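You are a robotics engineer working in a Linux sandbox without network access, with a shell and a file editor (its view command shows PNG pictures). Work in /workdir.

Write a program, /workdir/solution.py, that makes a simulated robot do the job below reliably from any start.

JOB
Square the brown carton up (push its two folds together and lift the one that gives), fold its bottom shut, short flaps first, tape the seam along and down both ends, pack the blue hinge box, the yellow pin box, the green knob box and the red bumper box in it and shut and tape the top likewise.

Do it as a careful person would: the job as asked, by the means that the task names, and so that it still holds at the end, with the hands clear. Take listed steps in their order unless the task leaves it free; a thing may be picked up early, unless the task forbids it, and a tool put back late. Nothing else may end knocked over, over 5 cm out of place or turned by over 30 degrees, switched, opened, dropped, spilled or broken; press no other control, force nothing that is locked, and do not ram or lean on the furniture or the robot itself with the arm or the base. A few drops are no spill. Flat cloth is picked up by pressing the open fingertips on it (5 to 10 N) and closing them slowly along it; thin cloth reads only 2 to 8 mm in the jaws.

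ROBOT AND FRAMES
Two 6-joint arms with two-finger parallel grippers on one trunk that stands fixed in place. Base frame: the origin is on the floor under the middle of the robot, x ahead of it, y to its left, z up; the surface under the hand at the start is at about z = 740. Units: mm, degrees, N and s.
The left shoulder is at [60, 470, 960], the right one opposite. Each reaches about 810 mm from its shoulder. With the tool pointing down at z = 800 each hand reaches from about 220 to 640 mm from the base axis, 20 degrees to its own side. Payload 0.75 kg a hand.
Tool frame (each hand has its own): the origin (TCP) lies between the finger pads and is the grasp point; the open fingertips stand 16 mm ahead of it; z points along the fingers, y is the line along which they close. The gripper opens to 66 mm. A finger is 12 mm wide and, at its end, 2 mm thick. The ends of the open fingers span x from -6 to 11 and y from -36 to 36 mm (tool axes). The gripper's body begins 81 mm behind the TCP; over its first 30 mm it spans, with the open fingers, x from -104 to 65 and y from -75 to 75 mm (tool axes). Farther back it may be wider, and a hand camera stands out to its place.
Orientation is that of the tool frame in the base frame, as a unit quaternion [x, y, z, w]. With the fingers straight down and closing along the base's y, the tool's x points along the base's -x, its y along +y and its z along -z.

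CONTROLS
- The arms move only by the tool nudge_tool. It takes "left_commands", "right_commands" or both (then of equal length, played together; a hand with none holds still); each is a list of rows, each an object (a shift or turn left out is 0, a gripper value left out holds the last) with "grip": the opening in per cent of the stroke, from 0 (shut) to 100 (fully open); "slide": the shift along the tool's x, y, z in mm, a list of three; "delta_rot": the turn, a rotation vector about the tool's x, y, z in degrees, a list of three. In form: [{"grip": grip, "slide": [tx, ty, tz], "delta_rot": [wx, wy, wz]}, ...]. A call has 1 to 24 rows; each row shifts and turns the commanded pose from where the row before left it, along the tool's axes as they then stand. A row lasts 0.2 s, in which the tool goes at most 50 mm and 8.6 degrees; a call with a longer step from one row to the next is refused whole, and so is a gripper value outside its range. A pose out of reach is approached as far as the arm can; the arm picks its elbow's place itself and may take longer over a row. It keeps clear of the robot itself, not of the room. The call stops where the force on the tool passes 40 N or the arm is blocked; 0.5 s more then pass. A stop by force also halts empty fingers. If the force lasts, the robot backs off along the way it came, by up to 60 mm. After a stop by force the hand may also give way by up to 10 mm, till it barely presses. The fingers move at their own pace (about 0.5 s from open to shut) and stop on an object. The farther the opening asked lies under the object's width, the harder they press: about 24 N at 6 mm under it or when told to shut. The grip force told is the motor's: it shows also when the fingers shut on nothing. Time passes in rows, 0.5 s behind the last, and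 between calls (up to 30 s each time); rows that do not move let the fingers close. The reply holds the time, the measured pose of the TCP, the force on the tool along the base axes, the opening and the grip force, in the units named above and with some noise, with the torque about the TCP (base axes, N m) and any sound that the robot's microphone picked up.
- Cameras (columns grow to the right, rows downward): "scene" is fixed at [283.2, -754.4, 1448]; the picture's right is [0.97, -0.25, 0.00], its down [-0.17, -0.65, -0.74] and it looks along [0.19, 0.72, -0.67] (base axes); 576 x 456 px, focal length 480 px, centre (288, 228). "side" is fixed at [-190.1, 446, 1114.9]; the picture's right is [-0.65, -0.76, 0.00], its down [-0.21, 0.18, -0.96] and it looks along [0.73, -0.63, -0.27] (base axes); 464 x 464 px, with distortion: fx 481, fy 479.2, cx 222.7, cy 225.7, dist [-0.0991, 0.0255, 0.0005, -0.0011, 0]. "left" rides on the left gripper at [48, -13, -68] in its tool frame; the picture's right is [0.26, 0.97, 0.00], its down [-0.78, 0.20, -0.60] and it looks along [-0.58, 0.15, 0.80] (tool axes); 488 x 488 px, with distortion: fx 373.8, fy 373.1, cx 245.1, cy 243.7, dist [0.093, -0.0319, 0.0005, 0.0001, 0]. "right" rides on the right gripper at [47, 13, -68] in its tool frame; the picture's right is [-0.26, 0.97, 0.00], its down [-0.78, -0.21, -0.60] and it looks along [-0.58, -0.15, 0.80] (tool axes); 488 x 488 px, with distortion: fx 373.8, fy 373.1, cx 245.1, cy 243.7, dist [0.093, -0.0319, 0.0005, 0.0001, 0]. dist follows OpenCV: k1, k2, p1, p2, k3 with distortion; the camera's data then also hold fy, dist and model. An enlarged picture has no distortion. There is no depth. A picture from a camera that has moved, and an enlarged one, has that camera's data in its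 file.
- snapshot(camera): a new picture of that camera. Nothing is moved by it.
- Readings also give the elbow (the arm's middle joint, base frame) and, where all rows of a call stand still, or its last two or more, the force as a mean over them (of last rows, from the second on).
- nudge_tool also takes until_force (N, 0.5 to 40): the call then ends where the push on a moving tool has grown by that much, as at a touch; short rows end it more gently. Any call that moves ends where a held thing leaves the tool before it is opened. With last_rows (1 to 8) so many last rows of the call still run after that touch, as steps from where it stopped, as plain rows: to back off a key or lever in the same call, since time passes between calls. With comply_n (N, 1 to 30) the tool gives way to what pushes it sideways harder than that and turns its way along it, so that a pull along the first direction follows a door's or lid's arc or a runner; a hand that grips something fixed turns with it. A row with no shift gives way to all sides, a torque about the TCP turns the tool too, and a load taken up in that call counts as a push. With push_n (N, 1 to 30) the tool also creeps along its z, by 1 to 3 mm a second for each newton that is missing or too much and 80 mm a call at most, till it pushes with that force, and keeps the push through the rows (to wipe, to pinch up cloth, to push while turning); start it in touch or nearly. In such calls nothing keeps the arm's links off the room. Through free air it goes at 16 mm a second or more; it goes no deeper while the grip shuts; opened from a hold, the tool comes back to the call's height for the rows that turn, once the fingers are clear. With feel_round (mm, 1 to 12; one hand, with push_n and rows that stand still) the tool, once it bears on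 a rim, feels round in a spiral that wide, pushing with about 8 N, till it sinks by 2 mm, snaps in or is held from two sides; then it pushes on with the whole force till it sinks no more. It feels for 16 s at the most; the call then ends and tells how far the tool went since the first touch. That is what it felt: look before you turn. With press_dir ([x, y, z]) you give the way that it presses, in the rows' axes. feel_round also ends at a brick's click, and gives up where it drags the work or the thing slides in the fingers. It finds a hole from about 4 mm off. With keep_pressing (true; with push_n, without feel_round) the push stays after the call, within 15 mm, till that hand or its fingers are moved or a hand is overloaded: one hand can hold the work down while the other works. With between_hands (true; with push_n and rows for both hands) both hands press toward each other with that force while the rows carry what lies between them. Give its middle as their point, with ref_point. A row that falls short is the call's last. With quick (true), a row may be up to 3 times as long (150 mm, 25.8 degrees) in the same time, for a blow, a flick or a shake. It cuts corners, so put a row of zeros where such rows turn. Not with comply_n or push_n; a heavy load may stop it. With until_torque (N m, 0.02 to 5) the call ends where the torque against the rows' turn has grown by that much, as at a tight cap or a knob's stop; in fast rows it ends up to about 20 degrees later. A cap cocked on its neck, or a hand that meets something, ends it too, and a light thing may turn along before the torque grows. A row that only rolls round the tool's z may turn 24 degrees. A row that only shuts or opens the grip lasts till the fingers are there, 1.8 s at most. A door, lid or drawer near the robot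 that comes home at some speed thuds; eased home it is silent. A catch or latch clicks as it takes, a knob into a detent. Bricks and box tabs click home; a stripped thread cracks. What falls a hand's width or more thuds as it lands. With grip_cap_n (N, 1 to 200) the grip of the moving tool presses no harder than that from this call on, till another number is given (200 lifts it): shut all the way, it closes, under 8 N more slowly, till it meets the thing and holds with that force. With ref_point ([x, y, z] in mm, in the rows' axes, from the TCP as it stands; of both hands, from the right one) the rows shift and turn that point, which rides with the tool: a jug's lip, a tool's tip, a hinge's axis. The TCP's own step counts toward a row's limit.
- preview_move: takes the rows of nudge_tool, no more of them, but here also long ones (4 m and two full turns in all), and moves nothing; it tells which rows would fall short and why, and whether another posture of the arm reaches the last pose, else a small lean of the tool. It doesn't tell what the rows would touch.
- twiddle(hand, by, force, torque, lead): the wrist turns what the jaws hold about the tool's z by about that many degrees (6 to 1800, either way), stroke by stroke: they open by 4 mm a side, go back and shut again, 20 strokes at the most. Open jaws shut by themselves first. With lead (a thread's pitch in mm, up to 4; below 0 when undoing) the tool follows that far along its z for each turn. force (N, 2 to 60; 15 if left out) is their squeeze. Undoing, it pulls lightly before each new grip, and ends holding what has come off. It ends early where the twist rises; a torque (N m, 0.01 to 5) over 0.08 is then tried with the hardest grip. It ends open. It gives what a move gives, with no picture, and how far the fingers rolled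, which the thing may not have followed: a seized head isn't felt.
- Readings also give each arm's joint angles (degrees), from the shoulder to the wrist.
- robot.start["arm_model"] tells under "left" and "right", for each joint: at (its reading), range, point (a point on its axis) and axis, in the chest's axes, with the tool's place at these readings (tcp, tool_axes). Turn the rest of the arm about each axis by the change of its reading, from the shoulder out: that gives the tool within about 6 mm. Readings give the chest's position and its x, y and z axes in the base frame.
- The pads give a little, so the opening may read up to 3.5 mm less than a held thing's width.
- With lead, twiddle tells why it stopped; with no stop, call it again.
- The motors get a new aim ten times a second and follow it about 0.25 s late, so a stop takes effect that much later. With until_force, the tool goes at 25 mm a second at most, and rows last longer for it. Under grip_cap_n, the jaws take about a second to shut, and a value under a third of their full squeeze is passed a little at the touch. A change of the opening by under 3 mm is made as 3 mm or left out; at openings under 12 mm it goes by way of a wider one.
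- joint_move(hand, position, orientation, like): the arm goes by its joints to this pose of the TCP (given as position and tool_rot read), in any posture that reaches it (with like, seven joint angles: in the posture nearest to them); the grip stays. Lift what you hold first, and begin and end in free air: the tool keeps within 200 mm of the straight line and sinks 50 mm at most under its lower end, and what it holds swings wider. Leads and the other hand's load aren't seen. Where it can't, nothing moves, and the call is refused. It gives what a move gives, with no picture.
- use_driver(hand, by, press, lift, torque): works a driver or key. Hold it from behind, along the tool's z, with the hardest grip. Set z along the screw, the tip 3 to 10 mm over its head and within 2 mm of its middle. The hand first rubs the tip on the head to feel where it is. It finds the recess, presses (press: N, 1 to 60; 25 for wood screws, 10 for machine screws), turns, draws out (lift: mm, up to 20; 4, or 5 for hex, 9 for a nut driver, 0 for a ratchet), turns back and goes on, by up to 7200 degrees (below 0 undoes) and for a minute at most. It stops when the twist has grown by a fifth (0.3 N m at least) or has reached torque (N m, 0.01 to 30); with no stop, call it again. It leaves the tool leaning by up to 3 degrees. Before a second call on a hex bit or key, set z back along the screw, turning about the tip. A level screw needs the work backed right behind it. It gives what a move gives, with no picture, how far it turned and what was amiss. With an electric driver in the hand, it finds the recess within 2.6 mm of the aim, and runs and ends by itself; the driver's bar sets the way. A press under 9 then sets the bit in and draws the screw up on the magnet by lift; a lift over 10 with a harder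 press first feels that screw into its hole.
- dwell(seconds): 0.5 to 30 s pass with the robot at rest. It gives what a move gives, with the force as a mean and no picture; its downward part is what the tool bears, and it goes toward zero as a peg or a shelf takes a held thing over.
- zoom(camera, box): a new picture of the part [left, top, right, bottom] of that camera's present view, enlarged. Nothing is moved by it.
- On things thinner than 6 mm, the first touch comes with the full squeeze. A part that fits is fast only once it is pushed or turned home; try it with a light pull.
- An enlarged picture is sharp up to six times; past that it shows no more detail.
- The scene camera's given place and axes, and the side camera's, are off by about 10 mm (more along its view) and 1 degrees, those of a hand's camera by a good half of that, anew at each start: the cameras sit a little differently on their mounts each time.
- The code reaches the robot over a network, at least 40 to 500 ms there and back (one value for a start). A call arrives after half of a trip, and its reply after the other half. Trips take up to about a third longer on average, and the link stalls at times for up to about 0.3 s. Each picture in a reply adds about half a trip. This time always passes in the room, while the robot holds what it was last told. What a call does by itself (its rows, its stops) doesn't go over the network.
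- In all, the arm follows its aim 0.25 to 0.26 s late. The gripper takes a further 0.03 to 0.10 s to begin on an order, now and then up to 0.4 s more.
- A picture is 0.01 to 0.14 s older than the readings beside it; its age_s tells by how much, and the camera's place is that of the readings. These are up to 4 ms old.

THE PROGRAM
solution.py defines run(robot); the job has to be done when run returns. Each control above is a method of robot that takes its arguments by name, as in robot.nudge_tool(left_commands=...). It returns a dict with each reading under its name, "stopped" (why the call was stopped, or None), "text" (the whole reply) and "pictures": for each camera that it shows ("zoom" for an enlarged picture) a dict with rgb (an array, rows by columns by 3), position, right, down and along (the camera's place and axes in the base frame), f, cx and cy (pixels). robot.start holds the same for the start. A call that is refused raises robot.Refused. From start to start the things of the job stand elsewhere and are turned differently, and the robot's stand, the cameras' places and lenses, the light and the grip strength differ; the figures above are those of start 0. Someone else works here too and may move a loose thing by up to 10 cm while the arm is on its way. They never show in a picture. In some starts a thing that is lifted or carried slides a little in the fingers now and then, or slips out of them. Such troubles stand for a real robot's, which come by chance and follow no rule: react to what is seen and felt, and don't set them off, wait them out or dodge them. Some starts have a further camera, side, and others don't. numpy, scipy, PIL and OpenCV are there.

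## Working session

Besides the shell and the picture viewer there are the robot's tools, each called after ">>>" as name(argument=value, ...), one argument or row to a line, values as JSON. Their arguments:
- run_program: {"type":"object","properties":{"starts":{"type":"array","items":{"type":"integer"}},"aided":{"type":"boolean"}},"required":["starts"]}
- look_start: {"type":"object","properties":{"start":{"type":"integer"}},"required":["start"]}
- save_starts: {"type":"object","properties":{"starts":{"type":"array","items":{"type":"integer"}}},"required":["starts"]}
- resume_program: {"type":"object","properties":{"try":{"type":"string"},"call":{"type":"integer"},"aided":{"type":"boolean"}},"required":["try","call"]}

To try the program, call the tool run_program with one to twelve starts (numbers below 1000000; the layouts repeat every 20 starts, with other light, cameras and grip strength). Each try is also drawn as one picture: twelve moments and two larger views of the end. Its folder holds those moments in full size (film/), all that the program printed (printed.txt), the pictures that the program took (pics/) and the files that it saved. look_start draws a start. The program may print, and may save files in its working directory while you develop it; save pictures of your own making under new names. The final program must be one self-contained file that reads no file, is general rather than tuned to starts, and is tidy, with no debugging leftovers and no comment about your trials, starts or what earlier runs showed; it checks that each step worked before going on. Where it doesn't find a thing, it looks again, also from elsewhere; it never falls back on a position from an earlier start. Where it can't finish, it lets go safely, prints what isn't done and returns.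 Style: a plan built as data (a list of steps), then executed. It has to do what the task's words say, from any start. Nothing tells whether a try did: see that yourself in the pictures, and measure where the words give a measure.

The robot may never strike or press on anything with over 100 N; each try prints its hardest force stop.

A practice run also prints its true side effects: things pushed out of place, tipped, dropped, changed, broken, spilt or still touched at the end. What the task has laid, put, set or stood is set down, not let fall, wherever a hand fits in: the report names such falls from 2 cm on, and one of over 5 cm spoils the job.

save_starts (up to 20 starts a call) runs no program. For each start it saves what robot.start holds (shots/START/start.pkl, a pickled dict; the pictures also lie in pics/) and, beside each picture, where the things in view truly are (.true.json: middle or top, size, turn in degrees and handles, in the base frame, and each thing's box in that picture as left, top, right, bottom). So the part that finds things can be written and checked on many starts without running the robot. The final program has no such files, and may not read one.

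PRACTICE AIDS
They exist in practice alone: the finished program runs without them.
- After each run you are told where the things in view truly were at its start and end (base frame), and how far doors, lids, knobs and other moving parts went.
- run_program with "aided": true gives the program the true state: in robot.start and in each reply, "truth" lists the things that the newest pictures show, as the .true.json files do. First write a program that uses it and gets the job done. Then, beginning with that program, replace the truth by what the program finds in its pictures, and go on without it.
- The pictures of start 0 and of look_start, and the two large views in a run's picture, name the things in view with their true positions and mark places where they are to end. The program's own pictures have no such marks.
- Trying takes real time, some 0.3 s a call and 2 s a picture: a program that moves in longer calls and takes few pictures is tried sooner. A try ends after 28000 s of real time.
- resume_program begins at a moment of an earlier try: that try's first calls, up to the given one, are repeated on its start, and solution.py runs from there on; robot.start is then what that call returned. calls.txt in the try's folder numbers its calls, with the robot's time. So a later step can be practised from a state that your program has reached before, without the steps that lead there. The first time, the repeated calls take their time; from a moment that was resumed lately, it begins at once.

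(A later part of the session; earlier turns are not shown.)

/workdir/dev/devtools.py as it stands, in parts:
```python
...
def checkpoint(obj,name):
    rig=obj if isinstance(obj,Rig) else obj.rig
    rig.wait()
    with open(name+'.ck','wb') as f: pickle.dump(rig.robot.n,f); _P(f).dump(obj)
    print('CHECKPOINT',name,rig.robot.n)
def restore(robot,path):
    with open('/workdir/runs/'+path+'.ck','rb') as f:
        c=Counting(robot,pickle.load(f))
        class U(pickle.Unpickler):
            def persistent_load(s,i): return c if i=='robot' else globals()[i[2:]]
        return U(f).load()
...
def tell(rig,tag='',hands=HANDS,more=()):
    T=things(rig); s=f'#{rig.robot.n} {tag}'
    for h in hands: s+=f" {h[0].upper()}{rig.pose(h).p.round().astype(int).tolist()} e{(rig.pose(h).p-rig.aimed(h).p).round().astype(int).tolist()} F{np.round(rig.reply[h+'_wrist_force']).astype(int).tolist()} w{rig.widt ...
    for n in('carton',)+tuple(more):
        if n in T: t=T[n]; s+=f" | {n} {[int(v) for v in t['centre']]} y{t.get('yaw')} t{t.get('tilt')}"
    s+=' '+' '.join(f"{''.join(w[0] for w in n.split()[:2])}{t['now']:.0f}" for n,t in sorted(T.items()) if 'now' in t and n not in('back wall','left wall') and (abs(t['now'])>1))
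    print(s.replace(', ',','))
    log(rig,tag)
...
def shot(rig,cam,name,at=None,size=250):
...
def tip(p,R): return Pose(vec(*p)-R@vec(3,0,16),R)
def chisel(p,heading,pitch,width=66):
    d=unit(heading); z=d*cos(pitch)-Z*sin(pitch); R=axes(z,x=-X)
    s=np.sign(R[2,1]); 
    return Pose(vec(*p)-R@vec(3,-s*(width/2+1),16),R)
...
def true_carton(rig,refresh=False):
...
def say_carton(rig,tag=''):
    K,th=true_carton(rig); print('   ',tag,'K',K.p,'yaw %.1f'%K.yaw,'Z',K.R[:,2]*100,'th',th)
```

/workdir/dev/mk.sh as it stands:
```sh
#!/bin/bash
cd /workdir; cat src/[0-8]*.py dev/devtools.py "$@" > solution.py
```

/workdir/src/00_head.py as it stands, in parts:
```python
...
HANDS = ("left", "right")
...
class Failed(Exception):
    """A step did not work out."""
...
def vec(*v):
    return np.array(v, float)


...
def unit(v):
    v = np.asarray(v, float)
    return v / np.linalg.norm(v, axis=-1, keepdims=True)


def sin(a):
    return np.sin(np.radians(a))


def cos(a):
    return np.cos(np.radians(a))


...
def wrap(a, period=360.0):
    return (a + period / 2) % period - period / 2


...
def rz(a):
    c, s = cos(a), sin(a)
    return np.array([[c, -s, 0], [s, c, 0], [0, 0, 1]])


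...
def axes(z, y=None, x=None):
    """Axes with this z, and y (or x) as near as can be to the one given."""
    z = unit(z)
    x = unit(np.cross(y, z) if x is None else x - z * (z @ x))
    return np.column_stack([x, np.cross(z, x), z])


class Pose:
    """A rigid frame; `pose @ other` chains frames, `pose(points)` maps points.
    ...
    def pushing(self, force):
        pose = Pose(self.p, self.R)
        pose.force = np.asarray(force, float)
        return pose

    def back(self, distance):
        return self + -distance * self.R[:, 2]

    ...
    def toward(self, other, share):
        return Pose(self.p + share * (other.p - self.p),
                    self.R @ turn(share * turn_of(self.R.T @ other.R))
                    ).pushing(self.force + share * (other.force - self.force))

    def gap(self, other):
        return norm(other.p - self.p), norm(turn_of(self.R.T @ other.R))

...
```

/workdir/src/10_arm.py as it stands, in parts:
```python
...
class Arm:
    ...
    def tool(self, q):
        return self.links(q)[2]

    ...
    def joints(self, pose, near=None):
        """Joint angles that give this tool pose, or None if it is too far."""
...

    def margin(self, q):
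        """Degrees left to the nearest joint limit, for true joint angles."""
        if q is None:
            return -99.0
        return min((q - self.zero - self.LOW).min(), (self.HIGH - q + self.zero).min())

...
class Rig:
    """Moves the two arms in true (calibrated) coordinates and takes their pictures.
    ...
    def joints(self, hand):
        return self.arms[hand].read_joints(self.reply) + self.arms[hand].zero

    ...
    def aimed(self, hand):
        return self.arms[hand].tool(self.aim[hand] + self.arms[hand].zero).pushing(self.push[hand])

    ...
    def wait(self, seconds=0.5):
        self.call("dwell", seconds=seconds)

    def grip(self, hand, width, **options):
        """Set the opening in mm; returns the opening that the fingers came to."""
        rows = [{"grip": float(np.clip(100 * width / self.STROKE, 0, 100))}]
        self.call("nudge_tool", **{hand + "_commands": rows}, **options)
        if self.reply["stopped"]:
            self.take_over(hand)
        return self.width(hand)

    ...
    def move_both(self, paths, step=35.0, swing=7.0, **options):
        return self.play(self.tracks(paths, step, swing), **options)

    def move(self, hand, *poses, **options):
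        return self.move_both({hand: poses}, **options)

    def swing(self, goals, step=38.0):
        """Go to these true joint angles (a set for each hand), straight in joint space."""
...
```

View /workdir/tmp/leaf.png

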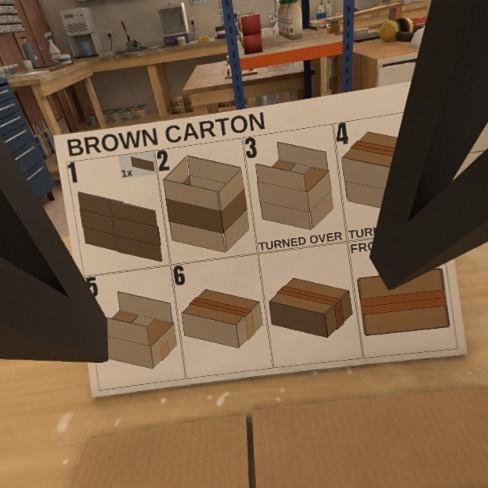

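```bash
cd /workdir; python3 - <<'E'
import json
d=json.load(open('shots/17/pics/000_scene.true.json'))
for t in (d if isinstance(d,list) else d.get('things',d)): print(t)
E
```

```text
{'name': 'brown carton', 'centre': [440.0, -150.0, 742.0], 'size': [240.0, 101.0, 4.0], 'yaw': -90.0, 'tilt': 0, 'foot_top_z': [740.0, 743.0], 'box': [211, 239, 337, 298]}
{'name': 'blue hinge box', 'centre': [395.0, 180.0, 769.0], 'size': [95.0, 50.0, 40.0], 'yaw': -90.0, 'tilt': 0, 'foot_top_z': [749.0, 789.0], 'box': [82, 325, 172, 408]}
{'name': 'brown carton inside', 'top': [395.0, -150.0, 828.0], 'size': [228.0, 158.0], 'yaw': -90.0}
{'name': 'yellow pin box', 'centre': [395.0, 65.0, 764.0], 'size': [70.0, 45.0, 30.0], 'yaw': -90.0, 'tilt': 0, 'foot_top_z': [749.0, 779.0], 'box': [169, 291, 230, 349]}
{'name': 'green knob box', 'centre': [485.0, 180.0, 769.0], 'size': [80.0, 45.0, 40.0], 'yaw': -90.0, 'tilt': 0, 'foot_top_z': [749.0, 789.0], 'box': [53, 293, 128, 361]}
{'name': 'red bumper box', 'centre': [485.0, 65.0, 761.0], 'size': [70.0, 45.0, 25.0], 'yaw': -90.0, 'tilt': 0, 'foot_top_z': [749.0, 774.0], 'box': [132, 262, 191, 313]}
{'name': 'spares board', 'centre': [440.0, 125.0, 744.0], 'size': [230.0, 170.0, 9.0], 'yaw': -90.0, 'tilt': 0, 'foot_top_z': [740.0, 749.0], 'box': [41, 262, 250, 426]}
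{'name': 'brown carton left bottom flap', 'centre': [350.0, -115.0, 749.0], 'handles': [[315.0, -142.0, 750.0]], 'moves': 'turns', 'axis': [0.0, -1.0, 0.03], 'pivot': [393.0, -115.0, 749.0], 'now': 0.0, 'shut_open': [90.0, 0.0], 'box': [255, 239, 372, 326]}
{'name': 'brown carton front bottom flap', 'centre': [346.0, -150.0, 742.0], 'handles': [[311.0, -111.0, 742.0]], 'moves': 'turns', 'axis': [0.0, 1.0, 0.0], 'pivot': [389.0, -150.0, 742.0], 'now': 0.0, 'shut_open': [90.0, 0.0], 'box': [257, 241, 402, 329]}
{'name': 'brown carton left wall', 'centre': [440.0, -115.0, 749.0], 'moves': 'turns', 'axis': [-1.0, 0.0, 0.0], 'pivot': [440.0, -200.0, 750.0], 'now': 2.0, 'shut_open': [90.0, 0.0], 'box': [213, 212, 332, 295]}
{'name': 'brown carton back bottom flap', 'centre': [346.0, -320.0, 752.0], 'handles': [[312.0, -359.0, 752.0]], 'moves': 'turns', 'axis': [0.0, -1.0, 0.0], 'pivot': [389.0, -320.0, 752.0], 'now': 0.0, 'shut_open': [90.0, 0.0], 'box': [336, 178, 463, 265]}
{'name': 'brown carton back wall', 'centre': [440.0, -320.0, 752.0], 'moves': 'turns', 'axis': [-1.0, 0.0, 0.0], 'pivot': [440.0, -440.0, 750.0], 'now': 178.0, 'shut_open': [90.0, 0.0], 'box': [289, 155, 425, 240]}
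{'name': 'brown carton right bottom flap', 'centre': [350.0, -355.0, 745.0], 'handles': [[315.0, -328.0, 744.0]], 'moves': 'turns', 'axis': [0.0, 1.0, -0.03], 'pivot': [393.0, -355.0, 745.0], 'now': -0.0, 'shut_open': [90.0, 0.0]}
{'name': 'brown carton left top flap', 'centre': [530.0, -115.0, 749.0], 'handles': [[565.0, -115.0, 749.0]], 'moves': 'turns', 'axis': [0.0, 1.0, -0.03], 'pivot': [487.0, -115.0, 749.0], 'now': 0.0, 'shut_open': [90.0, 0.0], 'box': [181, 190, 289, 261]}
{'name': 'brown carton front top flap', 'centre': [534.0, -150.0, 742.0], 'handles': [[569.0, -150.0, 742.0]], 'moves': 'turns', 'axis': [0.0, -1.0, 0.0], 'pivot': [491.0, -150.0, 742.0], 'now': 0.0, 'shut_open': [90.0, 0.0], 'box': [180, 191, 289, 262]}
{'name': 'brown carton right wall', 'centre': [440.0, -355.0, 745.0], 'moves': 'turns', 'axis': [-1.0, 0.0, 0.0], 'pivot': [440.0, -270.0, 743.0], 'now': 2.0, 'shut_open': [90.0, 0.0]}
```

```bash
cd /workdir; python3 - <<'E'
s=open('src/10_arm.py').read()
s=s.replace('''    def margin(self, q):''','''    def posture(self, poses, near):
        """Joint angles for the first of these poses from which the arm can go through them all."""
        first = self.joints(poses[0])
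        if first is None:
            raise Failed(f"the {self.name} hand cannot reach {poses[0].p.round()}")
        options = []
        for start in (wrap(first), wrap(first * (1, 1, 1, 1, -1, 1) + (0, 0, 0, 180, 0, 180))):
            q, room = start, self.margin(start)
            for a, b in zip(poses, poses[1:]):
                for share in np.linspace(0, 1, 2 + int(a.gap(b)[1] / 8 + a.gap(b)[0] / 50))[1:]:
                    q = self.joints(a.toward(b, share), q)
                    room = min(room, self.margin(q))
            options.append((min(room, 8) - np.abs(start - near).sum() / 200, start))
        return max(options, key=lambda option: option[0])[1]

    def margin(self, q):''')
open('src/10_arm.py','w').write(s)
E
cat > dev/e17.py <<'E'
def square(rig,C0):
    U=C0.R[:,1]
    def frame(th): return C0-U*np.interp(th,(25,70),(0,100))
    A=lambda th,C:C(vec(0,-120-170*cos(th),3.5+170*sin(th)))
    R=lambda th,C:chisel(A(th,C),U,70)
    Ls=[];Rs=[]
    for th in(2,2.1,4,7,10,15,20,25,32,40,48,55,62,70,80,90,97):
        C=frame(th); F=np.interp(th,(2,2.1,10,25,50),(4,18,18,10,7)); f=F*unit(C(vec(0,120,3.5))-A(th,C))-Z*np.interp(th,(70,90),(0,3))
        Ls.append(chisel(C(vec(0,121,1.5)),-U,np.interp(th,(40,70),(66,42)),2).pushing(-(f@U)*U-2*Z)); Rs.append(R(th,C).pushing(f))
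    rig.move_both({'left':Ls,'right':Rs},step=6); tell(rig)
    L=rig.aimed('left')
    rig.move('right',R(97,C).pushing(-8*Z+2*U))
    rig.move('left',L+U*10,L+U*40+Z*60,L+U*150+Z*150)
    rig.move('right',*[R(th,C).pushing(-np.interp(th,(97,125),(8,5))*Z+np.interp(th,(97,125),(2,0))*U) for th in np.linspace(97,134,9)],step=10); tell(rig)
    rig.wait(4); tell(rig)
    rig.move('right',*[R(th,C).pushing(-np.interp(th,(88,135),(0,5))*Z) for th in np.linspace(134,88,10)],R(88,C)+Z*10-U*30,R(88,C)+Z*60-U*100,step=10); tell(rig)
    rig.wait(2); tell(rig)
    rig.wait(10); tell(rig)
def clamp(K,side,at,pitch,gap,force,camera):
    inward=-side*X; R=axes(inward*cos(pitch)+camera*Z*sin(pitch),x=camera*Z)
    return (K@tip(side*X*(123.5+gap)+at,R)).pushing(K.R@inward*force)
def run(robot):
    rig=restore(robot,'019_start17/a')
    square(rig,Pose((383,-160,740),rz(-1)))
    K,th=true_carton(rig,True); say_carton(rig)
    S={'left':1,'right':-1}; at=vec(0,22,0)
    rig.grip('left',66)
    goal=Pose((385,-170,740+136),np.column_stack([Y,X,-Z]))
    path=[K+Z*40]+[Pose((K+Z*85).toward(goal+Z*35,a).p,K.toward(goal,a).R) for a in(0.2,0.5,0.8,1)]+[goal+Z*8]
    q={h:rig.arms[h].posture([clamp(K,s,at,0,40,0,1)+Z*120]+[clamp(k,s,at,0,0,6,1) for k in [K]+path],rig.joints(h)) for h,s in S.items()}; print(q,[rig.joints(h) for h in HANDS])
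    rig.move('left',rig.aimed('left')+Z*120)
    rig.swing(q)
    rig.move_both({h:[clamp(K,s,at,0,25,0,1)] for h,s in S.items()})
    rig.move_both({h:[clamp(K,s,at,0,0,0,1),clamp(K,s,at,0,0,6,1)] for h,s in S.items()},step=6); tell(rig); say_carton(rig)
    rig.move_both({h:[clamp(k,s,at,0,0,6,1) for k in path] for h,s in S.items()},step=15,swing=5); tell(rig); say_carton(rig)
    rig.move_both({h:[clamp(goal-Z*1,s,at,0,0,6,1),clamp(goal,s,at,0,0,0,1),clamp(goal,s,at,0,30,0,1)] for h,s in S.items()},step=4); tell(rig); say_carton(rig)
    print([rig.joints(h) for h in HANDS])
    shot(rig,'scene','s1',(400,-200,880),300)
    checkpoint(rig,'a')
E
dev/mk.sh dev/e17.py
```

```text
(no output)
```

>>> resume_program(
  try="019_start17",
  call=17,
  aided=true,
)

```text
start 17: the program crashed; ended at 85 s after 17 calls; force stops 0; side effects: none; picture: runs/026_start17/film.png
truly, at the start (base frame, mm): brown carton middle [440.0, -150.0, 742.0], turned -90.0 degrees; blue hinge box middle [395.0, 180.0, 769.0], turned -90.0 degrees; brown carton inside top [395.0, -150.0, 828.0], turned -90.0 degrees; yellow pin box middle [395.0, 65.0, 764.0], turned -90.0 degrees; green knob box middle [485.0, 180.0, 769.0], turned -90.0 degrees; red bumper box middle [485.0, 65.0, 761.0], turned -90.0 degrees; spares board middle [440.0, 125.0, 744.0], turned -90.0 degrees; brown carton left bottom flap middle [350.0, -115.0, 749.0], turned to 0.0 degrees (shut 90.0, open 0.0); brown carton front bottom flap middle [346.0, -150.0, 742.0], turned to 0.0 degrees (shut 90.0, open 0.0); brown carton left wall middle [440.0, -115.0, 749.0], turned to 2.0 degrees (shut 90.0, open 0.0); brown carton back bottom flap middle [346.0, -320.0, 752.0], turned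 to 0.0 degrees (shut 90.0, open 0.0); brown carton back wall middle [440.0, -320.0, 752.0], turned to 178.0 degrees (shut 90.0, open 0.0); brown carton right bottom flap middle [350.0, -355.0, 745.0], turned to -0.0 degrees (shut 90.0, open 0.0); brown carton left top flap middle [530.0, -115.0, 749.0], turned to 0.0 degrees (shut 90.0, open 0.0); brown carton front top flap middle [534.0, -150.0, 742.0], turned to 0.0 degrees (shut 90.0, open 0.0); brown carton right wall middle [440.0, -355.0, 745.0], turned to 2.0 degrees (shut 90.0, open 0.0)
truly, at the end (base frame, mm): brown carton middle [384.0, -266.0, 742.0], turned -92.0 degrees; blue hinge box middle [395.0, 180.0, 769.0], turned -90.0 degrees; brown carton inside top [340.0, -265.0, 828.0], turned -92.0 degrees; yellow pin box middle [395.0, 65.0, 764.0], turned -90.0 degrees; green knob box middle [485.0, 180.0, 769.0], turned -90.0 degrees; red bumper box middle [485.0, 65.0, 761.0], turned -90.0 degrees; brown carton right wall middle [381.0, -388.0, 829.0], turned to 89.8 degrees (shut 90.0, open 0.0); brown carton left wall middle [388.0, -145.0, 829.0], turned to 89.8 degrees (shut 90.0, open 0.0); brown carton right top flap middle [471.0, -391.0, 828.0], turned to -0.0 degrees (shut 90.0, open 0.0); brown carton left bottom flap middle [298.0, -142.0, 829.0], turned to 0.0 degrees (shut 90.0, open 0.0); brown carton left top flap middle [478.0, -147.0, 829.0], turned to 0.0 degrees (shut 90.0, open 0.0); brown carton right bottom flap middle [291.0, -386.0, 828.0], turned to -0.0 degrees (shut 90.0, open 0.0); brown carton back wall middle [384.0, -267.0, 915.0], turned to 90.2 degrees (shut 90.0, open 0.0); brown carton back top flap middle [478.0, -269.0, 915.0], turned to 0.0 degrees (shut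 90.0, open 0.0); brown carton back bottom flap middle [291.0, -264.0, 915.0], turned to 0.0 degrees (shut 90.0, open 0.0); red tape gun middle [470.0, -550.0, 769.0], turned 10.0 degrees
truly, parts that move: brown carton left bottom flap turns from 90 (shut) to 0 (open) degrees: 0 at the start, 0 to 0 on the way, 0 at the end; brown carton front bottom flap turns from 90 (shut) to 0 (open) degrees: 0 at the start, 0 to 0 on the way, 0 at the end; brown carton left wall turns from 90 (shut) to 0 (open) degrees: 2 at the start, 2 to 135 on the way, 89.8 at the end; brown carton back bottom flap turns from 90 (shut) to 0 (open) degrees: 0 at the start, 0 to 0 on the way, 0 at the end; brown carton back wall turns from 90 (shut) to 0 (open) degrees: 178 at the start, 45 to 178 on the way, 90.2 at the end; brown carton right bottom flap turns from 90 (shut) to 0 (open) degrees: -0 at the start, -0 to -0 on the way, -0 at the end; brown carton left top flap turns from 90 (shut) to 0 (open) degrees: 0 at the start, 0 to 0 on the way, 0 at the end; brown carton front top flap turns from 90 (shut) to 0 (open) degrees: 0 at the start, 0 to 0.1 on the way, 0.1 at the end
#20  L[388,-129,754] e[2,-1,0] F[1,6,1] w0 R[383,-331,938] e[1,2,-1] F[-6,-7,6] w66 | carton [383,-268,744] y-92.0 t1 rw101
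#23  L[388,23,901] e[-1,1,-3] F[6,-6,-3] w0 R[387,-239,892] e[2,-3,0] F[-6,-6,4] w66 | carton [384,-267,742] y-92.0 t0 rw135
#24  L[388,23,901] e[-1,2,-3] F[5,-5,-3] w0 R[387,-238,892] e[3,-3,0] F[-3,-5,4] w66 | carton [384,-266,742] y-92.0 t0 rw135
#26  L[388,23,902] e[-1,2,-2] F[4,-4,-3] w0 R[382,-459,1003] e[2,1,3] F[0,1,-4] w66 | carton [384,-266,742] y-92.0 t0 rw90
#27  L[388,23,902] e[-1,2,-2] F[3,-4,-3] w0 R[382,-459,1004] e[2,0,4] F[1,1,-4] w66 | carton [384,-266,742] y-92.0 t0 rw90
#28  L[388,24,903] e[-1,2,-1] F[2,-2,-2] w0 R[383,-460,1006] e[3,0,6] F[1,1,-3] w66 | carton [384,-266,742] y-92.0 t0 rw90
     K [ 384.3 -266.5  828.6] yaw 88.4 Z [100.   -2.7  -0.1] th 89.8
{'left': array([-47.1,  41.5,  84. ,  59.5, -54.4,  45.4]), 'right': array([ -29.4,   24.1,  119. , -112.9, -106.4,  -56.3])} [array([-42. ,  27.7,  94.7, -61.7,  39.8,   1.7]), array([-10.4,  -5.1, 108.7,  20.3,  79.6, -15.1])]
Traceback (most recent call last):
  File "solution.py", line 717, in run
    rig.move_both({h:[clamp(K,s,at,0,25,0,1)] for h,s in S.items()})
    ~~~~~~~~~~~~~^^^^^^^^^^^^^^^^^^^^^^^^^^^^^^^^^^^^^^^^^^^^^^^^^^^
  File "solution.py", line 376, in move_both
    return self.play(self.tracks(paths, step, swing), **options)
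                     ~~~~~~~~~~~^^^^^^^^^^^^^^^^^^^^
  File "solution.py", line 370, in tracks
    raise Failed(f"the {hand} hand cannot reach {goal.p.round()}")
<run_path>.Failed: the right hand cannot reach [ 377. -431.  850.]
```

```bash
cd /workdir
python3 - <<'E'
s=open('dev/e17.py').read()
s=s.replace("rig.wait(2); tell(rig)\n    rig.wait(10); tell(rig)\n","")
s=s.replace("def clamp(K,side,at,pitch,gap,force,camera):\n","def clamp(K,side,at,pitch,gap,force,camera):\n    camera=camera*side\n")
s=s.replace("    \ndef clamp","def clamp").replace("    def clamp","def clamp")
open('dev/e17.py','w').write(s)
E
dev/mk.sh dev/e17.py; python3 -c "import ast;ast.parse(open('solution.py').read())"; sed -n 14,22p dev/e17.py
```

```text
    rig.move('right',*[R(th,C).pushing(-np.interp(th,(97,125),(8,5))*Z+np.interp(th,(97,125),(2,0))*U) for th in np.linspace(97,134,9)],step=10); tell(rig)
    rig.wait(4); tell(rig)
    rig.move('right',*[R(th,C).pushing(-np.interp(th,(88,135),(0,5))*Z) for th in np.linspace(134,88,10)],R(88,C)+Z*10-U*30,R(88,C)+Z*60-U*100,step=10); tell(rig)
def clamp(K,side,at,pitch,gap,force,camera):
    camera=camera*side
    inward=-side*X; R=axes(inward*cos(pitch)+camera*Z*sin(pitch),x=camera*Z)
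    return (K@tip(side*X*(123.5+gap)+at,R)).pushing(K.R@inward*force)
def run(robot):
    rig=restore(robot,'019_start17/a')
```

>>> resume_program(
  try="019_start17",
  call=17,
  aided=true,
)

```text
start 17: the program ran to its end; ended at 86 s after 22 calls; force stops 0; side effects: none; picture: runs/027_start17/film.png
truly, at the start (base frame, mm): brown carton middle [440.0, -150.0, 742.0], turned -90.0 degrees; blue hinge box middle [395.0, 180.0, 769.0], turned -90.0 degrees; brown carton inside top [395.0, -150.0, 828.0], turned -90.0 degrees; yellow pin box middle [395.0, 65.0, 764.0], turned -90.0 degrees; green knob box middle [485.0, 180.0, 769.0], turned -90.0 degrees; red bumper box middle [485.0, 65.0, 761.0], turned -90.0 degrees; spares board middle [440.0, 125.0, 744.0], turned -90.0 degrees; brown carton left bottom flap middle [350.0, -115.0, 749.0], turned to 0.0 degrees (shut 90.0, open 0.0); brown carton front bottom flap middle [346.0, -150.0, 742.0], turned to 0.0 degrees (shut 90.0, open 0.0); brown carton left wall middle [440.0, -115.0, 749.0], turned to 2.0 degrees (shut 90.0, open 0.0); brown carton back bottom flap middle [346.0, -320.0, 752.0], turned to 0.0 degrees (shut 90.0, open 0.0); brown carton back wall middle [440.0, -320.0, 752.0], turned to 178.0 degrees (shut 90.0, open 0.0); brown carton right bottom flap middle [350.0, -355.0, 745.0], turned to -0.0 degrees (shut 90.0, open 0.0); brown carton left top flap middle [530.0, -115.0, 749.0], turned to 0.0 degrees (shut 90.0, open 0.0); brown carton front top flap middle [534.0, -150.0, 742.0], turned to 0.0 degrees (shut 90.0, open 0.0); brown carton right wall middle [440.0, -355.0, 745.0], turned to 2.0 degrees (shut 90.0, open 0.0)
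truly, at the end (base frame, mm): brown carton middle [300.0, -172.0, 876.0], turned -89.0 degrees; blue hinge box middle [395.0, 180.0, 769.0], turned -90.0 degrees; brown carton inside top [386.0, -170.0, 921.0], turned -89.0 degrees; yellow pin box middle [395.0, 65.0, 764.0], turned -90.0 degrees; green knob box middle [485.0, 180.0, 769.0], turned -90.0 degrees; red bumper box middle [485.0, 65.0, 761.0], turned -90.0 degrees; brown carton right wall middle [389.0, -294.0, 876.0], turned to 88.4 degrees (shut 90.0, open 0.0); brown carton left wall middle [385.0, -51.0, 876.0], turned to 88.4 degrees (shut 90.0, open 0.0); brown carton right top flap middle [388.0, -294.0, 787.0], turned to 0.0 degrees (shut 90.0, open 0.0); brown carton left bottom flap middle [385.0, -51.0, 966.0], turned to 0.0 degrees (shut 90.0, open 0.0); brown carton right bottom flap middle [388.0, -294.0, 966.0], turned to -0.0 degrees (shut 90.0, open 0.0); brown carton left top flap middle [385.0, -51.0, 787.0], turned to 0.0 degrees (shut 90.0, open 0.0); brown carton back wall middle [473.0, -173.0, 876.0], turned to 91.6 degrees (shut 90.0, open 0.0); spares board middle [440.0, 125.0, 744.0], turned -90.0 degrees; brown carton back top flap middle [473.0, -173.0, 783.0], turned to 0.0 degrees (shut 90.0, open 0.0); brown carton back bottom flap middle [473.0, -173.0, 970.0], turned to 0.0 degrees (shut 90.0, open 0.0)
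truly, parts that move: brown carton left bottom flap turns from 90 (shut) to 0 (open) degrees: 0 at the start, 0 to 0 on the way, 0 at the end; brown carton front bottom flap turns from 90 (shut) to 0 (open) degrees: 0 at the start, 0 to 0.1 on the way, 0.1 at the end; brown carton left wall turns from 90 (shut) to 0 (open) degrees: 2 at the start, 2 to 135 on the way, 88.4 at the end; brown carton back bottom flap turns from 90 (shut) to 0 (open) degrees: 0 at the start, 0 to 0 on the way, 0 at the end; brown carton back wall turns from 90 (shut) to 0 (open) degrees: 178 at the start, 45 to 178 on the way, 91.6 at the end; brown carton right bottom flap turns from 90 (shut) to 0 (open) degrees: -0 at the start, -0 to -0 on the way, -0 at the end; brown carton left top flap turns from 90 (shut) to 0 (open) degrees: 0 at the start, 0 to 0 on the way, 0 at the end; brown carton front top flap turns from 90 (shut) to 0 (open) degrees: 0 at the start, 0 to 0 on the way, 0 at the end
#20  L[389,-129,754] e[2,0,0] F[-1,8,2] w0 R[384,-330,938] e[2,3,-1] F[-7,-6,5] w66 | carton [384,-268,744] y-92.0 t1 rw101
#23  L[388,23,900] e[-1,2,-4] F[5,-3,-4] w0 R[386,-239,892] e[2,-3,-1] F[-5,-6,5] w66 | carton [384,-267,742] y-92.0 t0 rw135
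#24  L[388,24,901] e[-1,2,-3] F[4,-3,-5] w0 R[386,-238,892] e[2,-3,-1] F[-5,-4,4] w66 | carton [384,-266,742] y-92.0 t0 rw135
#26  L[388,24,901] e[-1,2,-2] F[4,-4,-3] w0 R[382,-459,1003] e[2,1,3] F[0,1,-5] w66 | carton [385,-266,742] y-91.0 t0 rw90
     K [ 384.8 -266.   828.6] yaw 88.5 Z [100.   -2.6   0.1] th 89.7
{'left': array([-47.1,  41.4,  84.2,  59.3, -54.4,  45.7]), 'right': array([-28.8,  24.8, 117.6,  67.8, 106.4, -55.6])} [array([-42.1,  27.8,  94.7, -61.1,  39.7,   1.9]), array([-10.1,  -5.1, 109. ,  20.1,  79.3, -14.4])]
#34  L[386,-126,855] e[0,0,4] F[-5,14,4] w66 R[384,-405,853] e[-1,0,2] F[4,-9,-6] w66 | carton [385,-267,742] y-92.0 t0 rw90
     K [ 385.  -267.4  828.8] yaw 88.4 Z [100.   -2.8  -0. ] th 89.8
#36  L[403,-31,888] e[-4,-1,1] F[-6,10,3] w66 R[407,-311,884] e[0,-1,3] F[-5,-7,3] w66 | carton [297,-172,884] y-89.0 t88 rw88
     K [ 384.2 -172.9  886.5] yaw 91.2 Z [  3.3  -0.6 -99.9] th 88.2
#37  L[406,-1,878] e[-1,0,-1] F[5,-5,-5] w66 R[407,-338,875] e[0,2,2] F[-6,2,3] w66 | carton [300,-172,876] y-89.0 t90 rw88
     K [ 386.6 -172.4  876.3] yaw 90.9 Z [   0.1    0.  -100. ] th 88.4
[array([-38.1,  47.3,  96.2,  57.9, -68.3, -30.4]), array([-11. ,  40. , 117.5,  79.9,  94.2,  22. ])]
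CHECKPOINT a 39
```

```bash
cd /workdir
ls runs/027_start17 runs/027_start17/film; tail -3 runs/027_start17/calls.txt
```

```text
runs/027_start17:
a.ck
calls.txt
film
film.png
log.pk
pics
printed.txt
s1.pkl
s1.png
solution.py

runs/027_start17/film:
00_25s.png
01_32s.png
02_38s.png
03_38s.png
04_47s.png
05_57s.png
06_60s.png
07_70s.png
08_80s.png
09_80s.png
10_86s.png
11_86s.png
37 84.0 s nudge_tool
38 84.3 s zoom
39 85.7 s dwell
```

View /workdir/runs/027_start17/s1.png

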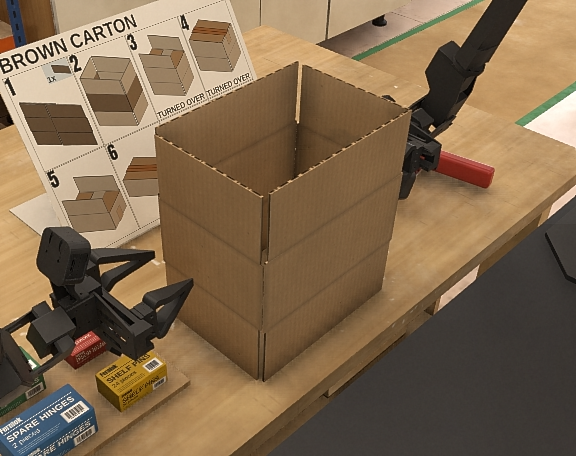

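```bash
cd /workdir; cat > dev/dry.py <<'E'
"""dry run: python3 dev/dry.py dev/eN.py  (kinematics only; truth frozen at the checkpoint)"""
import sys,os
exec(open('/workdir/dev/off.py').read())
exec(compile(open(sys.argv[1]).read(),sys.argv[1],'exec'))
os.makedirs('/workdir/tmp/dry_start17',exist_ok=True); os.chdir('/workdir/tmp/dry_start17')
class Dry:
    Refused=ValueError
    def __init__(s): s.start={}; s.rig=None; s.low={h:99 for h in HANDS}
    def any(s,**kw):
        r=dict(s.rig.reply); r['stopped']=None
        for h in HANDS:
            a=s.rig.arms[h]; P=a.tool(s.rig.aim[h]); r[h+'_position']=P.p; r[h+'_tool_rot']=Rotation.from_matrix(P.R).as_quat()
            r[h+'_joint angles']=np.insert(s.rig.aim[h]*a.mirror,2,0)
            for row in kw.get(h+'_commands',[]):
                if 'grip' in row: r[h+'_gripper_width']=max(row['grip']*0.66,0)
        return r
    def __getattr__(s,n): return s.any
dry=Dry(); _restore=restore
def restore(robot,path):
    o=_restore(robot,path); rig=o if isinstance(o,Rig) else o.rig; dry.rig=rig; rig.robot.truth=rig.reply.get('truth'); return o
def shot(*a,**k): pass
def checkpoint(*a): pass
_cmd=Rig.command; TRACE=[]
def _c(s,h,q,f):
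    dry.low[h]=min(dry.low[h],s.arms[h].margin(q)); TRACE.append((h,q)); return _cmd(s,h,q,f)
Rig.command=_c
def tell(rig,tag='',*a,**k):
    print(tag,{h:(rig.joints(h).round().astype(int).tolist(),round(dry.low[h])) for h in HANDS}); dry.low={h:99 for h in HANDS}
def say_carton(*a): pass
run(dry)
E
cat >> dev/devtools.py <<'E'
def upright(K):
    x=K.R[:,0]*np.sign(K.R[1,0]); return Pose(K.p,axes(Z,x=x))
E
cat > dev/e18.py <<'E'
def short_push(U,s,phi,r,pitch,F,gap=0):
    n=s*X*cos(phi)+Z*sin(phi); p=vec(s*121.7,0,47)+r*(-s*X*sin(phi)+Z*cos(phi))+(2+gap)*n
    return (U@tip(p,axes(-s*X*cos(pitch)-Z*sin(pitch),x=-s*X))).pushing(-F*U.R@n)
def long_push(U,s,phi,r,pitch,F,gap=0):
    n=s*Y*cos(phi)+Z*sin(phi); p=vec(0,s*86.7,50.6)+r*(-s*Y*sin(phi)+Z*cos(phi))+(2+gap)*n
    d=-s*unit(X+Y*0.8)
    return (U@tip(p,axes(d*cos(pitch)-Z*sin(pitch),x=d))).pushing(-F*U.R@n)
def run(robot):
    rig=restore(robot,'027_start17/a'); S={'left':1,'right':-1}
    U=upright(true_carton(rig)[0])
    rig.move_both({h:[rig.aimed(h).back(40)+Z*40,rig.aimed(h).back(40)+Z*150] for h in HANDS})
    for h in HANDS: rig.grip(h,0)
    pit=lambda phi:np.interp(phi,(0,135),(40,68))
    rr=lambda phi:np.interp(phi,(0,90,135),(65,55,55))
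    P={h:[short_push(U,s,0,65,40,0,25)]+[short_push(U,s,f,rr(f),pit(f),3*min(1,f/40)) for f in np.linspace(0,135,16)] for h,s in S.items()}
    rig.swing({h:rig.arms[h].posture(P[h],rig.joints(h)) for h in HANDS}); tell(rig)
    for a,b in((1,5),(5,9),(9,12),(12,17)):
        rig.move_both({h:P[h][a:b] for h in HANDS},step=8); tell(rig); say_carton(rig)
    shot(rig,'scene','s1',(400,-170,900),250)
    rig.wait(4); tell(rig)
    rig.move_both({h:[short_push(U,s,f,55,pit(f),0) for f in (120,100,80,60)]+[short_push(U,s,60,55,pit(60),0)+Z*100] for h,s in S.items()},step=12); tell(rig); say_carton(rig)
    shot(rig,'scene','s2',(400,-170,900),250)
    checkpoint(rig,'a')
E
python3 dev/dry.py dev/e18.py && dev/mk.sh dev/e18.py
```

```text
 {'left': ([-45, 23, 84, 130, -44, 72], 27), 'right': ([-3, 1, 116, 52, 76, 67], 24)}
 {'left': ([-51, 33, 66, 145, -49, 54], 31), 'right': ([8, 1, 115, 49, 67, 77], 52)}
 {'left': ([-54, 42, 51, 156, -57, 43], 20), 'right': ([16, 3, 114, 42, 60, 84], 61)}
 {'left': ([-55, 48, 43, 161, -63, 39], 15), 'right': ([19, 5, 114, 36, 56, 89], 64)}
 {'left': ([-56, 54, 37, 167, -71, 35], 8), 'right': ([22, 8, 114, 26, 52, 96], 62)}
 {'left': ([-56, 54, 37, 167, -71, 35], 99), 'right': ([22, 8, 114, 26, 52, 96], 99)}
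 {'left': ([-53, 46, 26, 159, -77, 35], 9), 'right': ([15, -3, 101, 38, 75, 96], 52)}
```

>>> resume_program(
  try="027_start17",
  call=39,
  aided=true,
)

```text
start 17: the program ran to its end; ended at 118 s after 14 calls; force stops 0; side effects: none; picture: runs/028_start17/film.png
truly, at the start (base frame, mm): brown carton middle [440.0, -150.0, 742.0], turned -90.0 degrees; blue hinge box middle [395.0, 180.0, 769.0], turned -90.0 degrees; brown carton inside top [395.0, -150.0, 828.0], turned -90.0 degrees; yellow pin box middle [395.0, 65.0, 764.0], turned -90.0 degrees; green knob box middle [485.0, 180.0, 769.0], turned -90.0 degrees; red bumper box middle [485.0, 65.0, 761.0], turned -90.0 degrees; spares board middle [440.0, 125.0, 744.0], turned -90.0 degrees; brown carton left bottom flap middle [350.0, -115.0, 749.0], turned to 0.0 degrees (shut 90.0, open 0.0); brown carton front bottom flap middle [346.0, -150.0, 742.0], turned to 0.0 degrees (shut 90.0, open 0.0); brown carton left wall middle [440.0, -115.0, 749.0], turned to 2.0 degrees (shut 90.0, open 0.0); brown carton back bottom flap middle [346.0, -320.0, 752.0], turned to 0.0 degrees (shut 90.0, open 0.0); brown carton back wall middle [440.0, -320.0, 752.0], turned to 178.0 degrees (shut 90.0, open 0.0); brown carton right bottom flap middle [350.0, -355.0, 745.0], turned to -0.0 degrees (shut 90.0, open 0.0); brown carton left top flap middle [530.0, -115.0, 749.0], turned to 0.0 degrees (shut 90.0, open 0.0); brown carton front top flap middle [534.0, -150.0, 742.0], turned to 0.0 degrees (shut 90.0, open 0.0); brown carton right wall middle [440.0, -355.0, 745.0], turned to 2.0 degrees (shut 90.0, open 0.0)
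truly, at the end (base frame, mm): brown carton middle [298.0, -173.0, 876.0], turned -89.0 degrees; blue hinge box middle [395.0, 180.0, 769.0], turned -90.0 degrees; brown carton inside top [384.0, -172.0, 921.0], turned -89.0 degrees; yellow pin box middle [395.0, 65.0, 764.0], turned -90.0 degrees; green knob box middle [485.0, 180.0, 769.0], turned -90.0 degrees; red bumper box middle [485.0, 65.0, 761.0], turned -90.0 degrees; brown carton left bottom flap middle [382.0, -95.0, 931.0], turned to 80.1 degrees (shut 90.0, open 0.0); brown carton right bottom flap middle [387.0, -254.0, 929.0], turned to 81.7 degrees (shut 90.0, open 0.0); brown carton back bottom flap middle [471.0, -175.0, 970.0], turned to 0.0 degrees (shut 90.0, open 0.0); brown carton front bottom flap middle [298.0, -173.0, 970.0], turned to 0.1 degrees (shut 90.0, open 0.0); brown carton right wall middle [387.0, -296.0, 876.0], turned to 88.2 degrees (shut 90.0, open 0.0); brown carton left wall middle [382.0, -53.0, 876.0], turned to 88.2 degrees (shut 90.0, open 0.0); brown carton back wall middle [471.0, -175.0, 876.0], turned to 91.8 degrees (shut 90.0, open 0.0); brown carton right top flap middle [387.0, -296.0, 787.0], turned to 0.0 degrees (shut 90.0, open 0.0); brown carton left top flap middle [382.0, -53.0, 787.0], turned to 0.0 degrees (shut 90.0, open 0.0); brown carton back top flap middle [472.0, -175.0, 783.0], turned to -0.9 degrees (shut 90.0, open 0.0)
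truly, parts that move: brown carton left bottom flap turns from 90 (shut) to 0 (open) degrees: 0 at the start, 0 to 135.8 on the way, 80.1 at the end; brown carton front bottom flap turns from 90 (shut) to 0 (open) degrees: 0 at the start, 0 to 0.1 on the way, 0.1 at the end; brown carton left wall turns from 90 (shut) to 0 (open) degrees: 2 at the start, 2 to 135 on the way, 88.2 at the end; brown carton back bottom flap turns from 90 (shut) to 0 (open) degrees: 0 at the start, 0 to 0 on the way, 0 at the end; brown carton back wall turns from 90 (shut) to 0 (open) degrees: 178 at the start, 45 to 178 on the way, 91.8 at the end; brown carton right bottom flap turns from 90 (shut) to 0 (open) degrees: -0 at the start, -0 to 137.7 on the way, 81.7 at the end; brown carton left top flap turns from 90 (shut) to 0 (open) degrees: 0 at the start, 0 to 0 on the way, 0 at the end; brown carton front top flap turns from 90 (shut) to 0 (open) degrees: 0 at the start, 0 to 0.4 on the way, 0.4 at the end
#44  L[384,-9,995] e[0,1,-1] F[1,-1,-5] w0 R[389,-335,998] e[0,0,2] F[1,-1,-4] w0 | carton [300,-172,876] y-89.0 t90 rw88
#45  L[391,-59,990] e[6,5,1] F[-7,13,0] w0 R[391,-286,990] e[2,-5,2] F[-4,-6,1] w0 | carton [300,-173,876] y-89.0 t90 lb25 rb24 rw88
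     K [ 386.5 -174.   876.3] yaw 91.1 Z [   0.   -0. -100.] th 88.3
#46  L[390,-88,969] e[4,2,7] F[-6,11,3] w0 R[390,-254,965] e[2,1,3] F[-3,-3,4] w0 | carton [298,-174,876] y-89.0 t90 lb58 rb62 rw88
     K [ 385.1 -174.2  876.3] yaw 91.1 Z [   0.1    0.  -100. ] th 88.3
#47  L[387,-96,943] e[2,-1,6] F[-7,10,3] w0 R[388,-245,940] e[1,5,3] F[0,1,6] w0 | carton [297,-174,876] y-89.0 t90 bt-2 lb88 rb90 rw88
     K [ 384.  -174.2  876.3] yaw 91.1 Z [   0.1    0.  -100. ] th 88.3
#48  L[385,-84,907] e[0,-2,7] F[-3,3,3] w0 R[387,-260,900] e[-1,3,0] F[4,4,8] w0 | carton [298,-174,876] y-89.0 t90 bt-1 lb134 rb138 rw88
     K [ 384.5 -174.2  876.3] yaw 91.2 Z [   0.    0. -100.] th 88.3
#50  L[385,-84,906] e[0,-2,6] F[-3,2,3] w0 R[387,-260,900] e[-1,3,0] F[4,4,8] w0 | carton [298,-174,876] y-89.0 t90 bt-1 lb136 rb138 rw88
#51  L[384,-84,1066] e[-1,1,2] F[-9,13,-6] w0 R[388,-259,1064] e[0,0,0] F[1,0,-4] w0 | carton [298,-173,876] y-89.0 t90 lb80 rb82 rw88
     K [ 384.5 -174.3  876.3] yaw 91.2 Z [   0.   -0. -100.] th 88.2
CHECKPOINT a 53
```

```bash
cd /workdir
sed -n 1,8p dev/e18.py > dev/flaps.py
cat dev/flaps.py > dev/e19.py; cat >> dev/e19.py <<'E'
def run(robot):
    rig=restore(robot,'028_start17/a'); S={'left':1,'right':-1}
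    U=upright(true_carton(rig)[0])
    pit=lambda phi:np.interp(phi,(0,90),(40,55))
    rr=lambda phi:np.interp(phi,(0,90),(70,58))
    P={h:[long_push(U,s,0,70,40,0,25)+Z*70,long_push(U,s,0,70,40,0,25)]+[long_push(U,s,f,rr(f),pit(f),4*min(1,f/40)) for f in np.linspace(0,90,10)] for h,s in S.items()}
    rig.move_both({h:[rig.aimed(h).back(30)+Z*20+Y*40*s] for h,s in S.items()})
    rig.swing({h:rig.arms[h].posture(P[h],vec(0,0,90,0,60,0)) for h in HANDS}); tell(rig)
    for a,b in((1,2),(2,5),(5,8),(8,12)):
        rig.move_both({h:P[h][a:b] for h in HANDS},step=8); tell(rig); say_carton(rig)
    shot(rig,'scene','s1',(400,-170,900),250)
    rig.wait(4); tell(rig)
    rig.move_both({h:[long_push(U,s,f,rr(f),pit(f),0) for f in (80,60,40,20)]+[long_push(U,s,20,70,pit(20),0,10)+Z*100] for h,s in S.items()},step=12); tell(rig); say_carton(rig)
    shot(rig,'scene','s2',(400,-170,900),250)
    checkpoint(rig,'a')
E
python3 dev/dry.py dev/e19.py && dev/mk.sh dev/e19.py
```

```text
Traceback (most recent call last):
  File "/workdir/dev/dry.py", line 4, in <module>
    exec(compile(open(sys.argv[1]).read(),sys.argv[1],'exec'))
         ~~~~~~~^^^^^^^^^^^^^^^^^^^^^^^^^^^^^^^^^^^^^^^^^^^^^
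  File "dev/e19.py", line 9
    def run(robot):
    ^^^
IndentationError: expected an indented block after function definition on line 8
```

```bash
cd /workdir; sed -i 8d dev/flaps.py dev/e19.py; python3 dev/dry.py dev/e19.py && dev/mk.sh dev/e19.py
```

```text
Traceback (most recent call last):
  File "/workdir/dev/dry.py", line 30, in <module>
    run(dry)
    ~~~^^^^^
  File "dev/e19.py", line 15, in run
    if 'grip' in row: r[h+'_gripper_width']=max(row['grip']*0.66,0)
     ^^^^^^^^^^^^^^^^^^^^^^^^^^^^^^^^^^^^^^^^^^^^
  File "/workdir/src/10_arm.py", line 82, in posture
    raise Failed(f"the {self.name} hand cannot reach {poses[0].p.round()}")
Failed: the right hand cannot reach [ 507. -183. 1075.]
```

```bash
cd /workdir; sed -i 's/X+Y\*0.8/X+Y*0.45/' dev/flaps.py dev/e19.py; sed -i 's/0,25)+Z\*70/0,30)+Z*35/; s/pit(20),0,10)+Z\*100/pit(20),0,10)+Z*40/' dev/e19.py; python3 dev/dry.py dev/e19.py && dev/mk.sh dev/e19.py
```

```text
 {'left': ([-75, 33, 59, 13, 39, 164], 15), 'right': ([16, 39, 48, 50, 99, 86], 28)}
 {'left': ([-74, 34, 64, 14, 33, 162], 15), 'right': ([16, 38, 57, 49, 94, 80], 29)}
 {'left': ([-69, 40, 53, 5, 40, 173], 5), 'right': ([19, 27, 75, 46, 87, 76], 34)}Traceback (most recent call last):
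  File "/workdir/dev/dry.py", line 30, in <module>
    run(dry)
    ~~~^^^^^
  File "dev/e19.py", line 17, in run
    def __getattr__(s,n): return s.any
        ^^^^^^^^^^^^^^^^^^^^^^^^^^^^^^
  File "/workdir/src/10_arm.py", line 243, in move_both
    return self.play(self.tracks(paths, step, swing), **options)
                     ~~~~~~~~~~~^^^^^^^^^^^^^^^^^^^^
  File "/workdir/src/10_arm.py", line 237, in tracks
    raise Failed(f"the {hand} hand cannot reach {goal.p.round()}")
Failed: the left hand cannot reach [ 339. -163.  979.]
```

```bash
cd /workdir; sed -i 's/Z\*sin(pitch),x=d)/Z*sin(pitch),x=-s*d)/' dev/flaps.py dev/e19.py; python3 dev/dry.py dev/e19.py && dev/mk.sh dev/e19.py
```

```text
 {'left': ([-75, 34, 56, 12, 41, -16], 18), 'right': ([16, 39, 48, 50, 99, 86], 28)}
 {'left': ([-74, 35, 62, 13, 35, -17], 35), 'right': ([16, 38, 57, 49, 94, 80], 29)}
 {'left': ([-69, 41, 50, 5, 42, -7], 29), 'right': ([19, 27, 75, 46, 87, 76], 34)}
 {'left': ([-67, 49, 38, 2, 52, -2], 22), 'right': ([21, 23, 84, 42, 80, 76], 41)}Traceback (most recent call last):
  File "/workdir/dev/dry.py", line 30, in <module>
    run(dry)
    ~~~^^^^^
  File "dev/e19.py", line 17, in run
    def __getattr__(s,n): return s.any
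        ^^^^^^^^^^^^^^^^^^^^^^^^^^^^^^
  File "/workdir/src/10_arm.py", line 243, in move_both
    return self.play(self.tracks(paths, step, swing), **options)
                     ~~~~~~~~~~~^^^^^^^^^^^^^^^^^^^^
  File "/workdir/src/10_arm.py", line 237, in tracks
    raise Failed(f"the {hand} hand cannot reach {goal.p.round()}")
Failed: the left hand cannot reach [ 353. -169.  944.]
```

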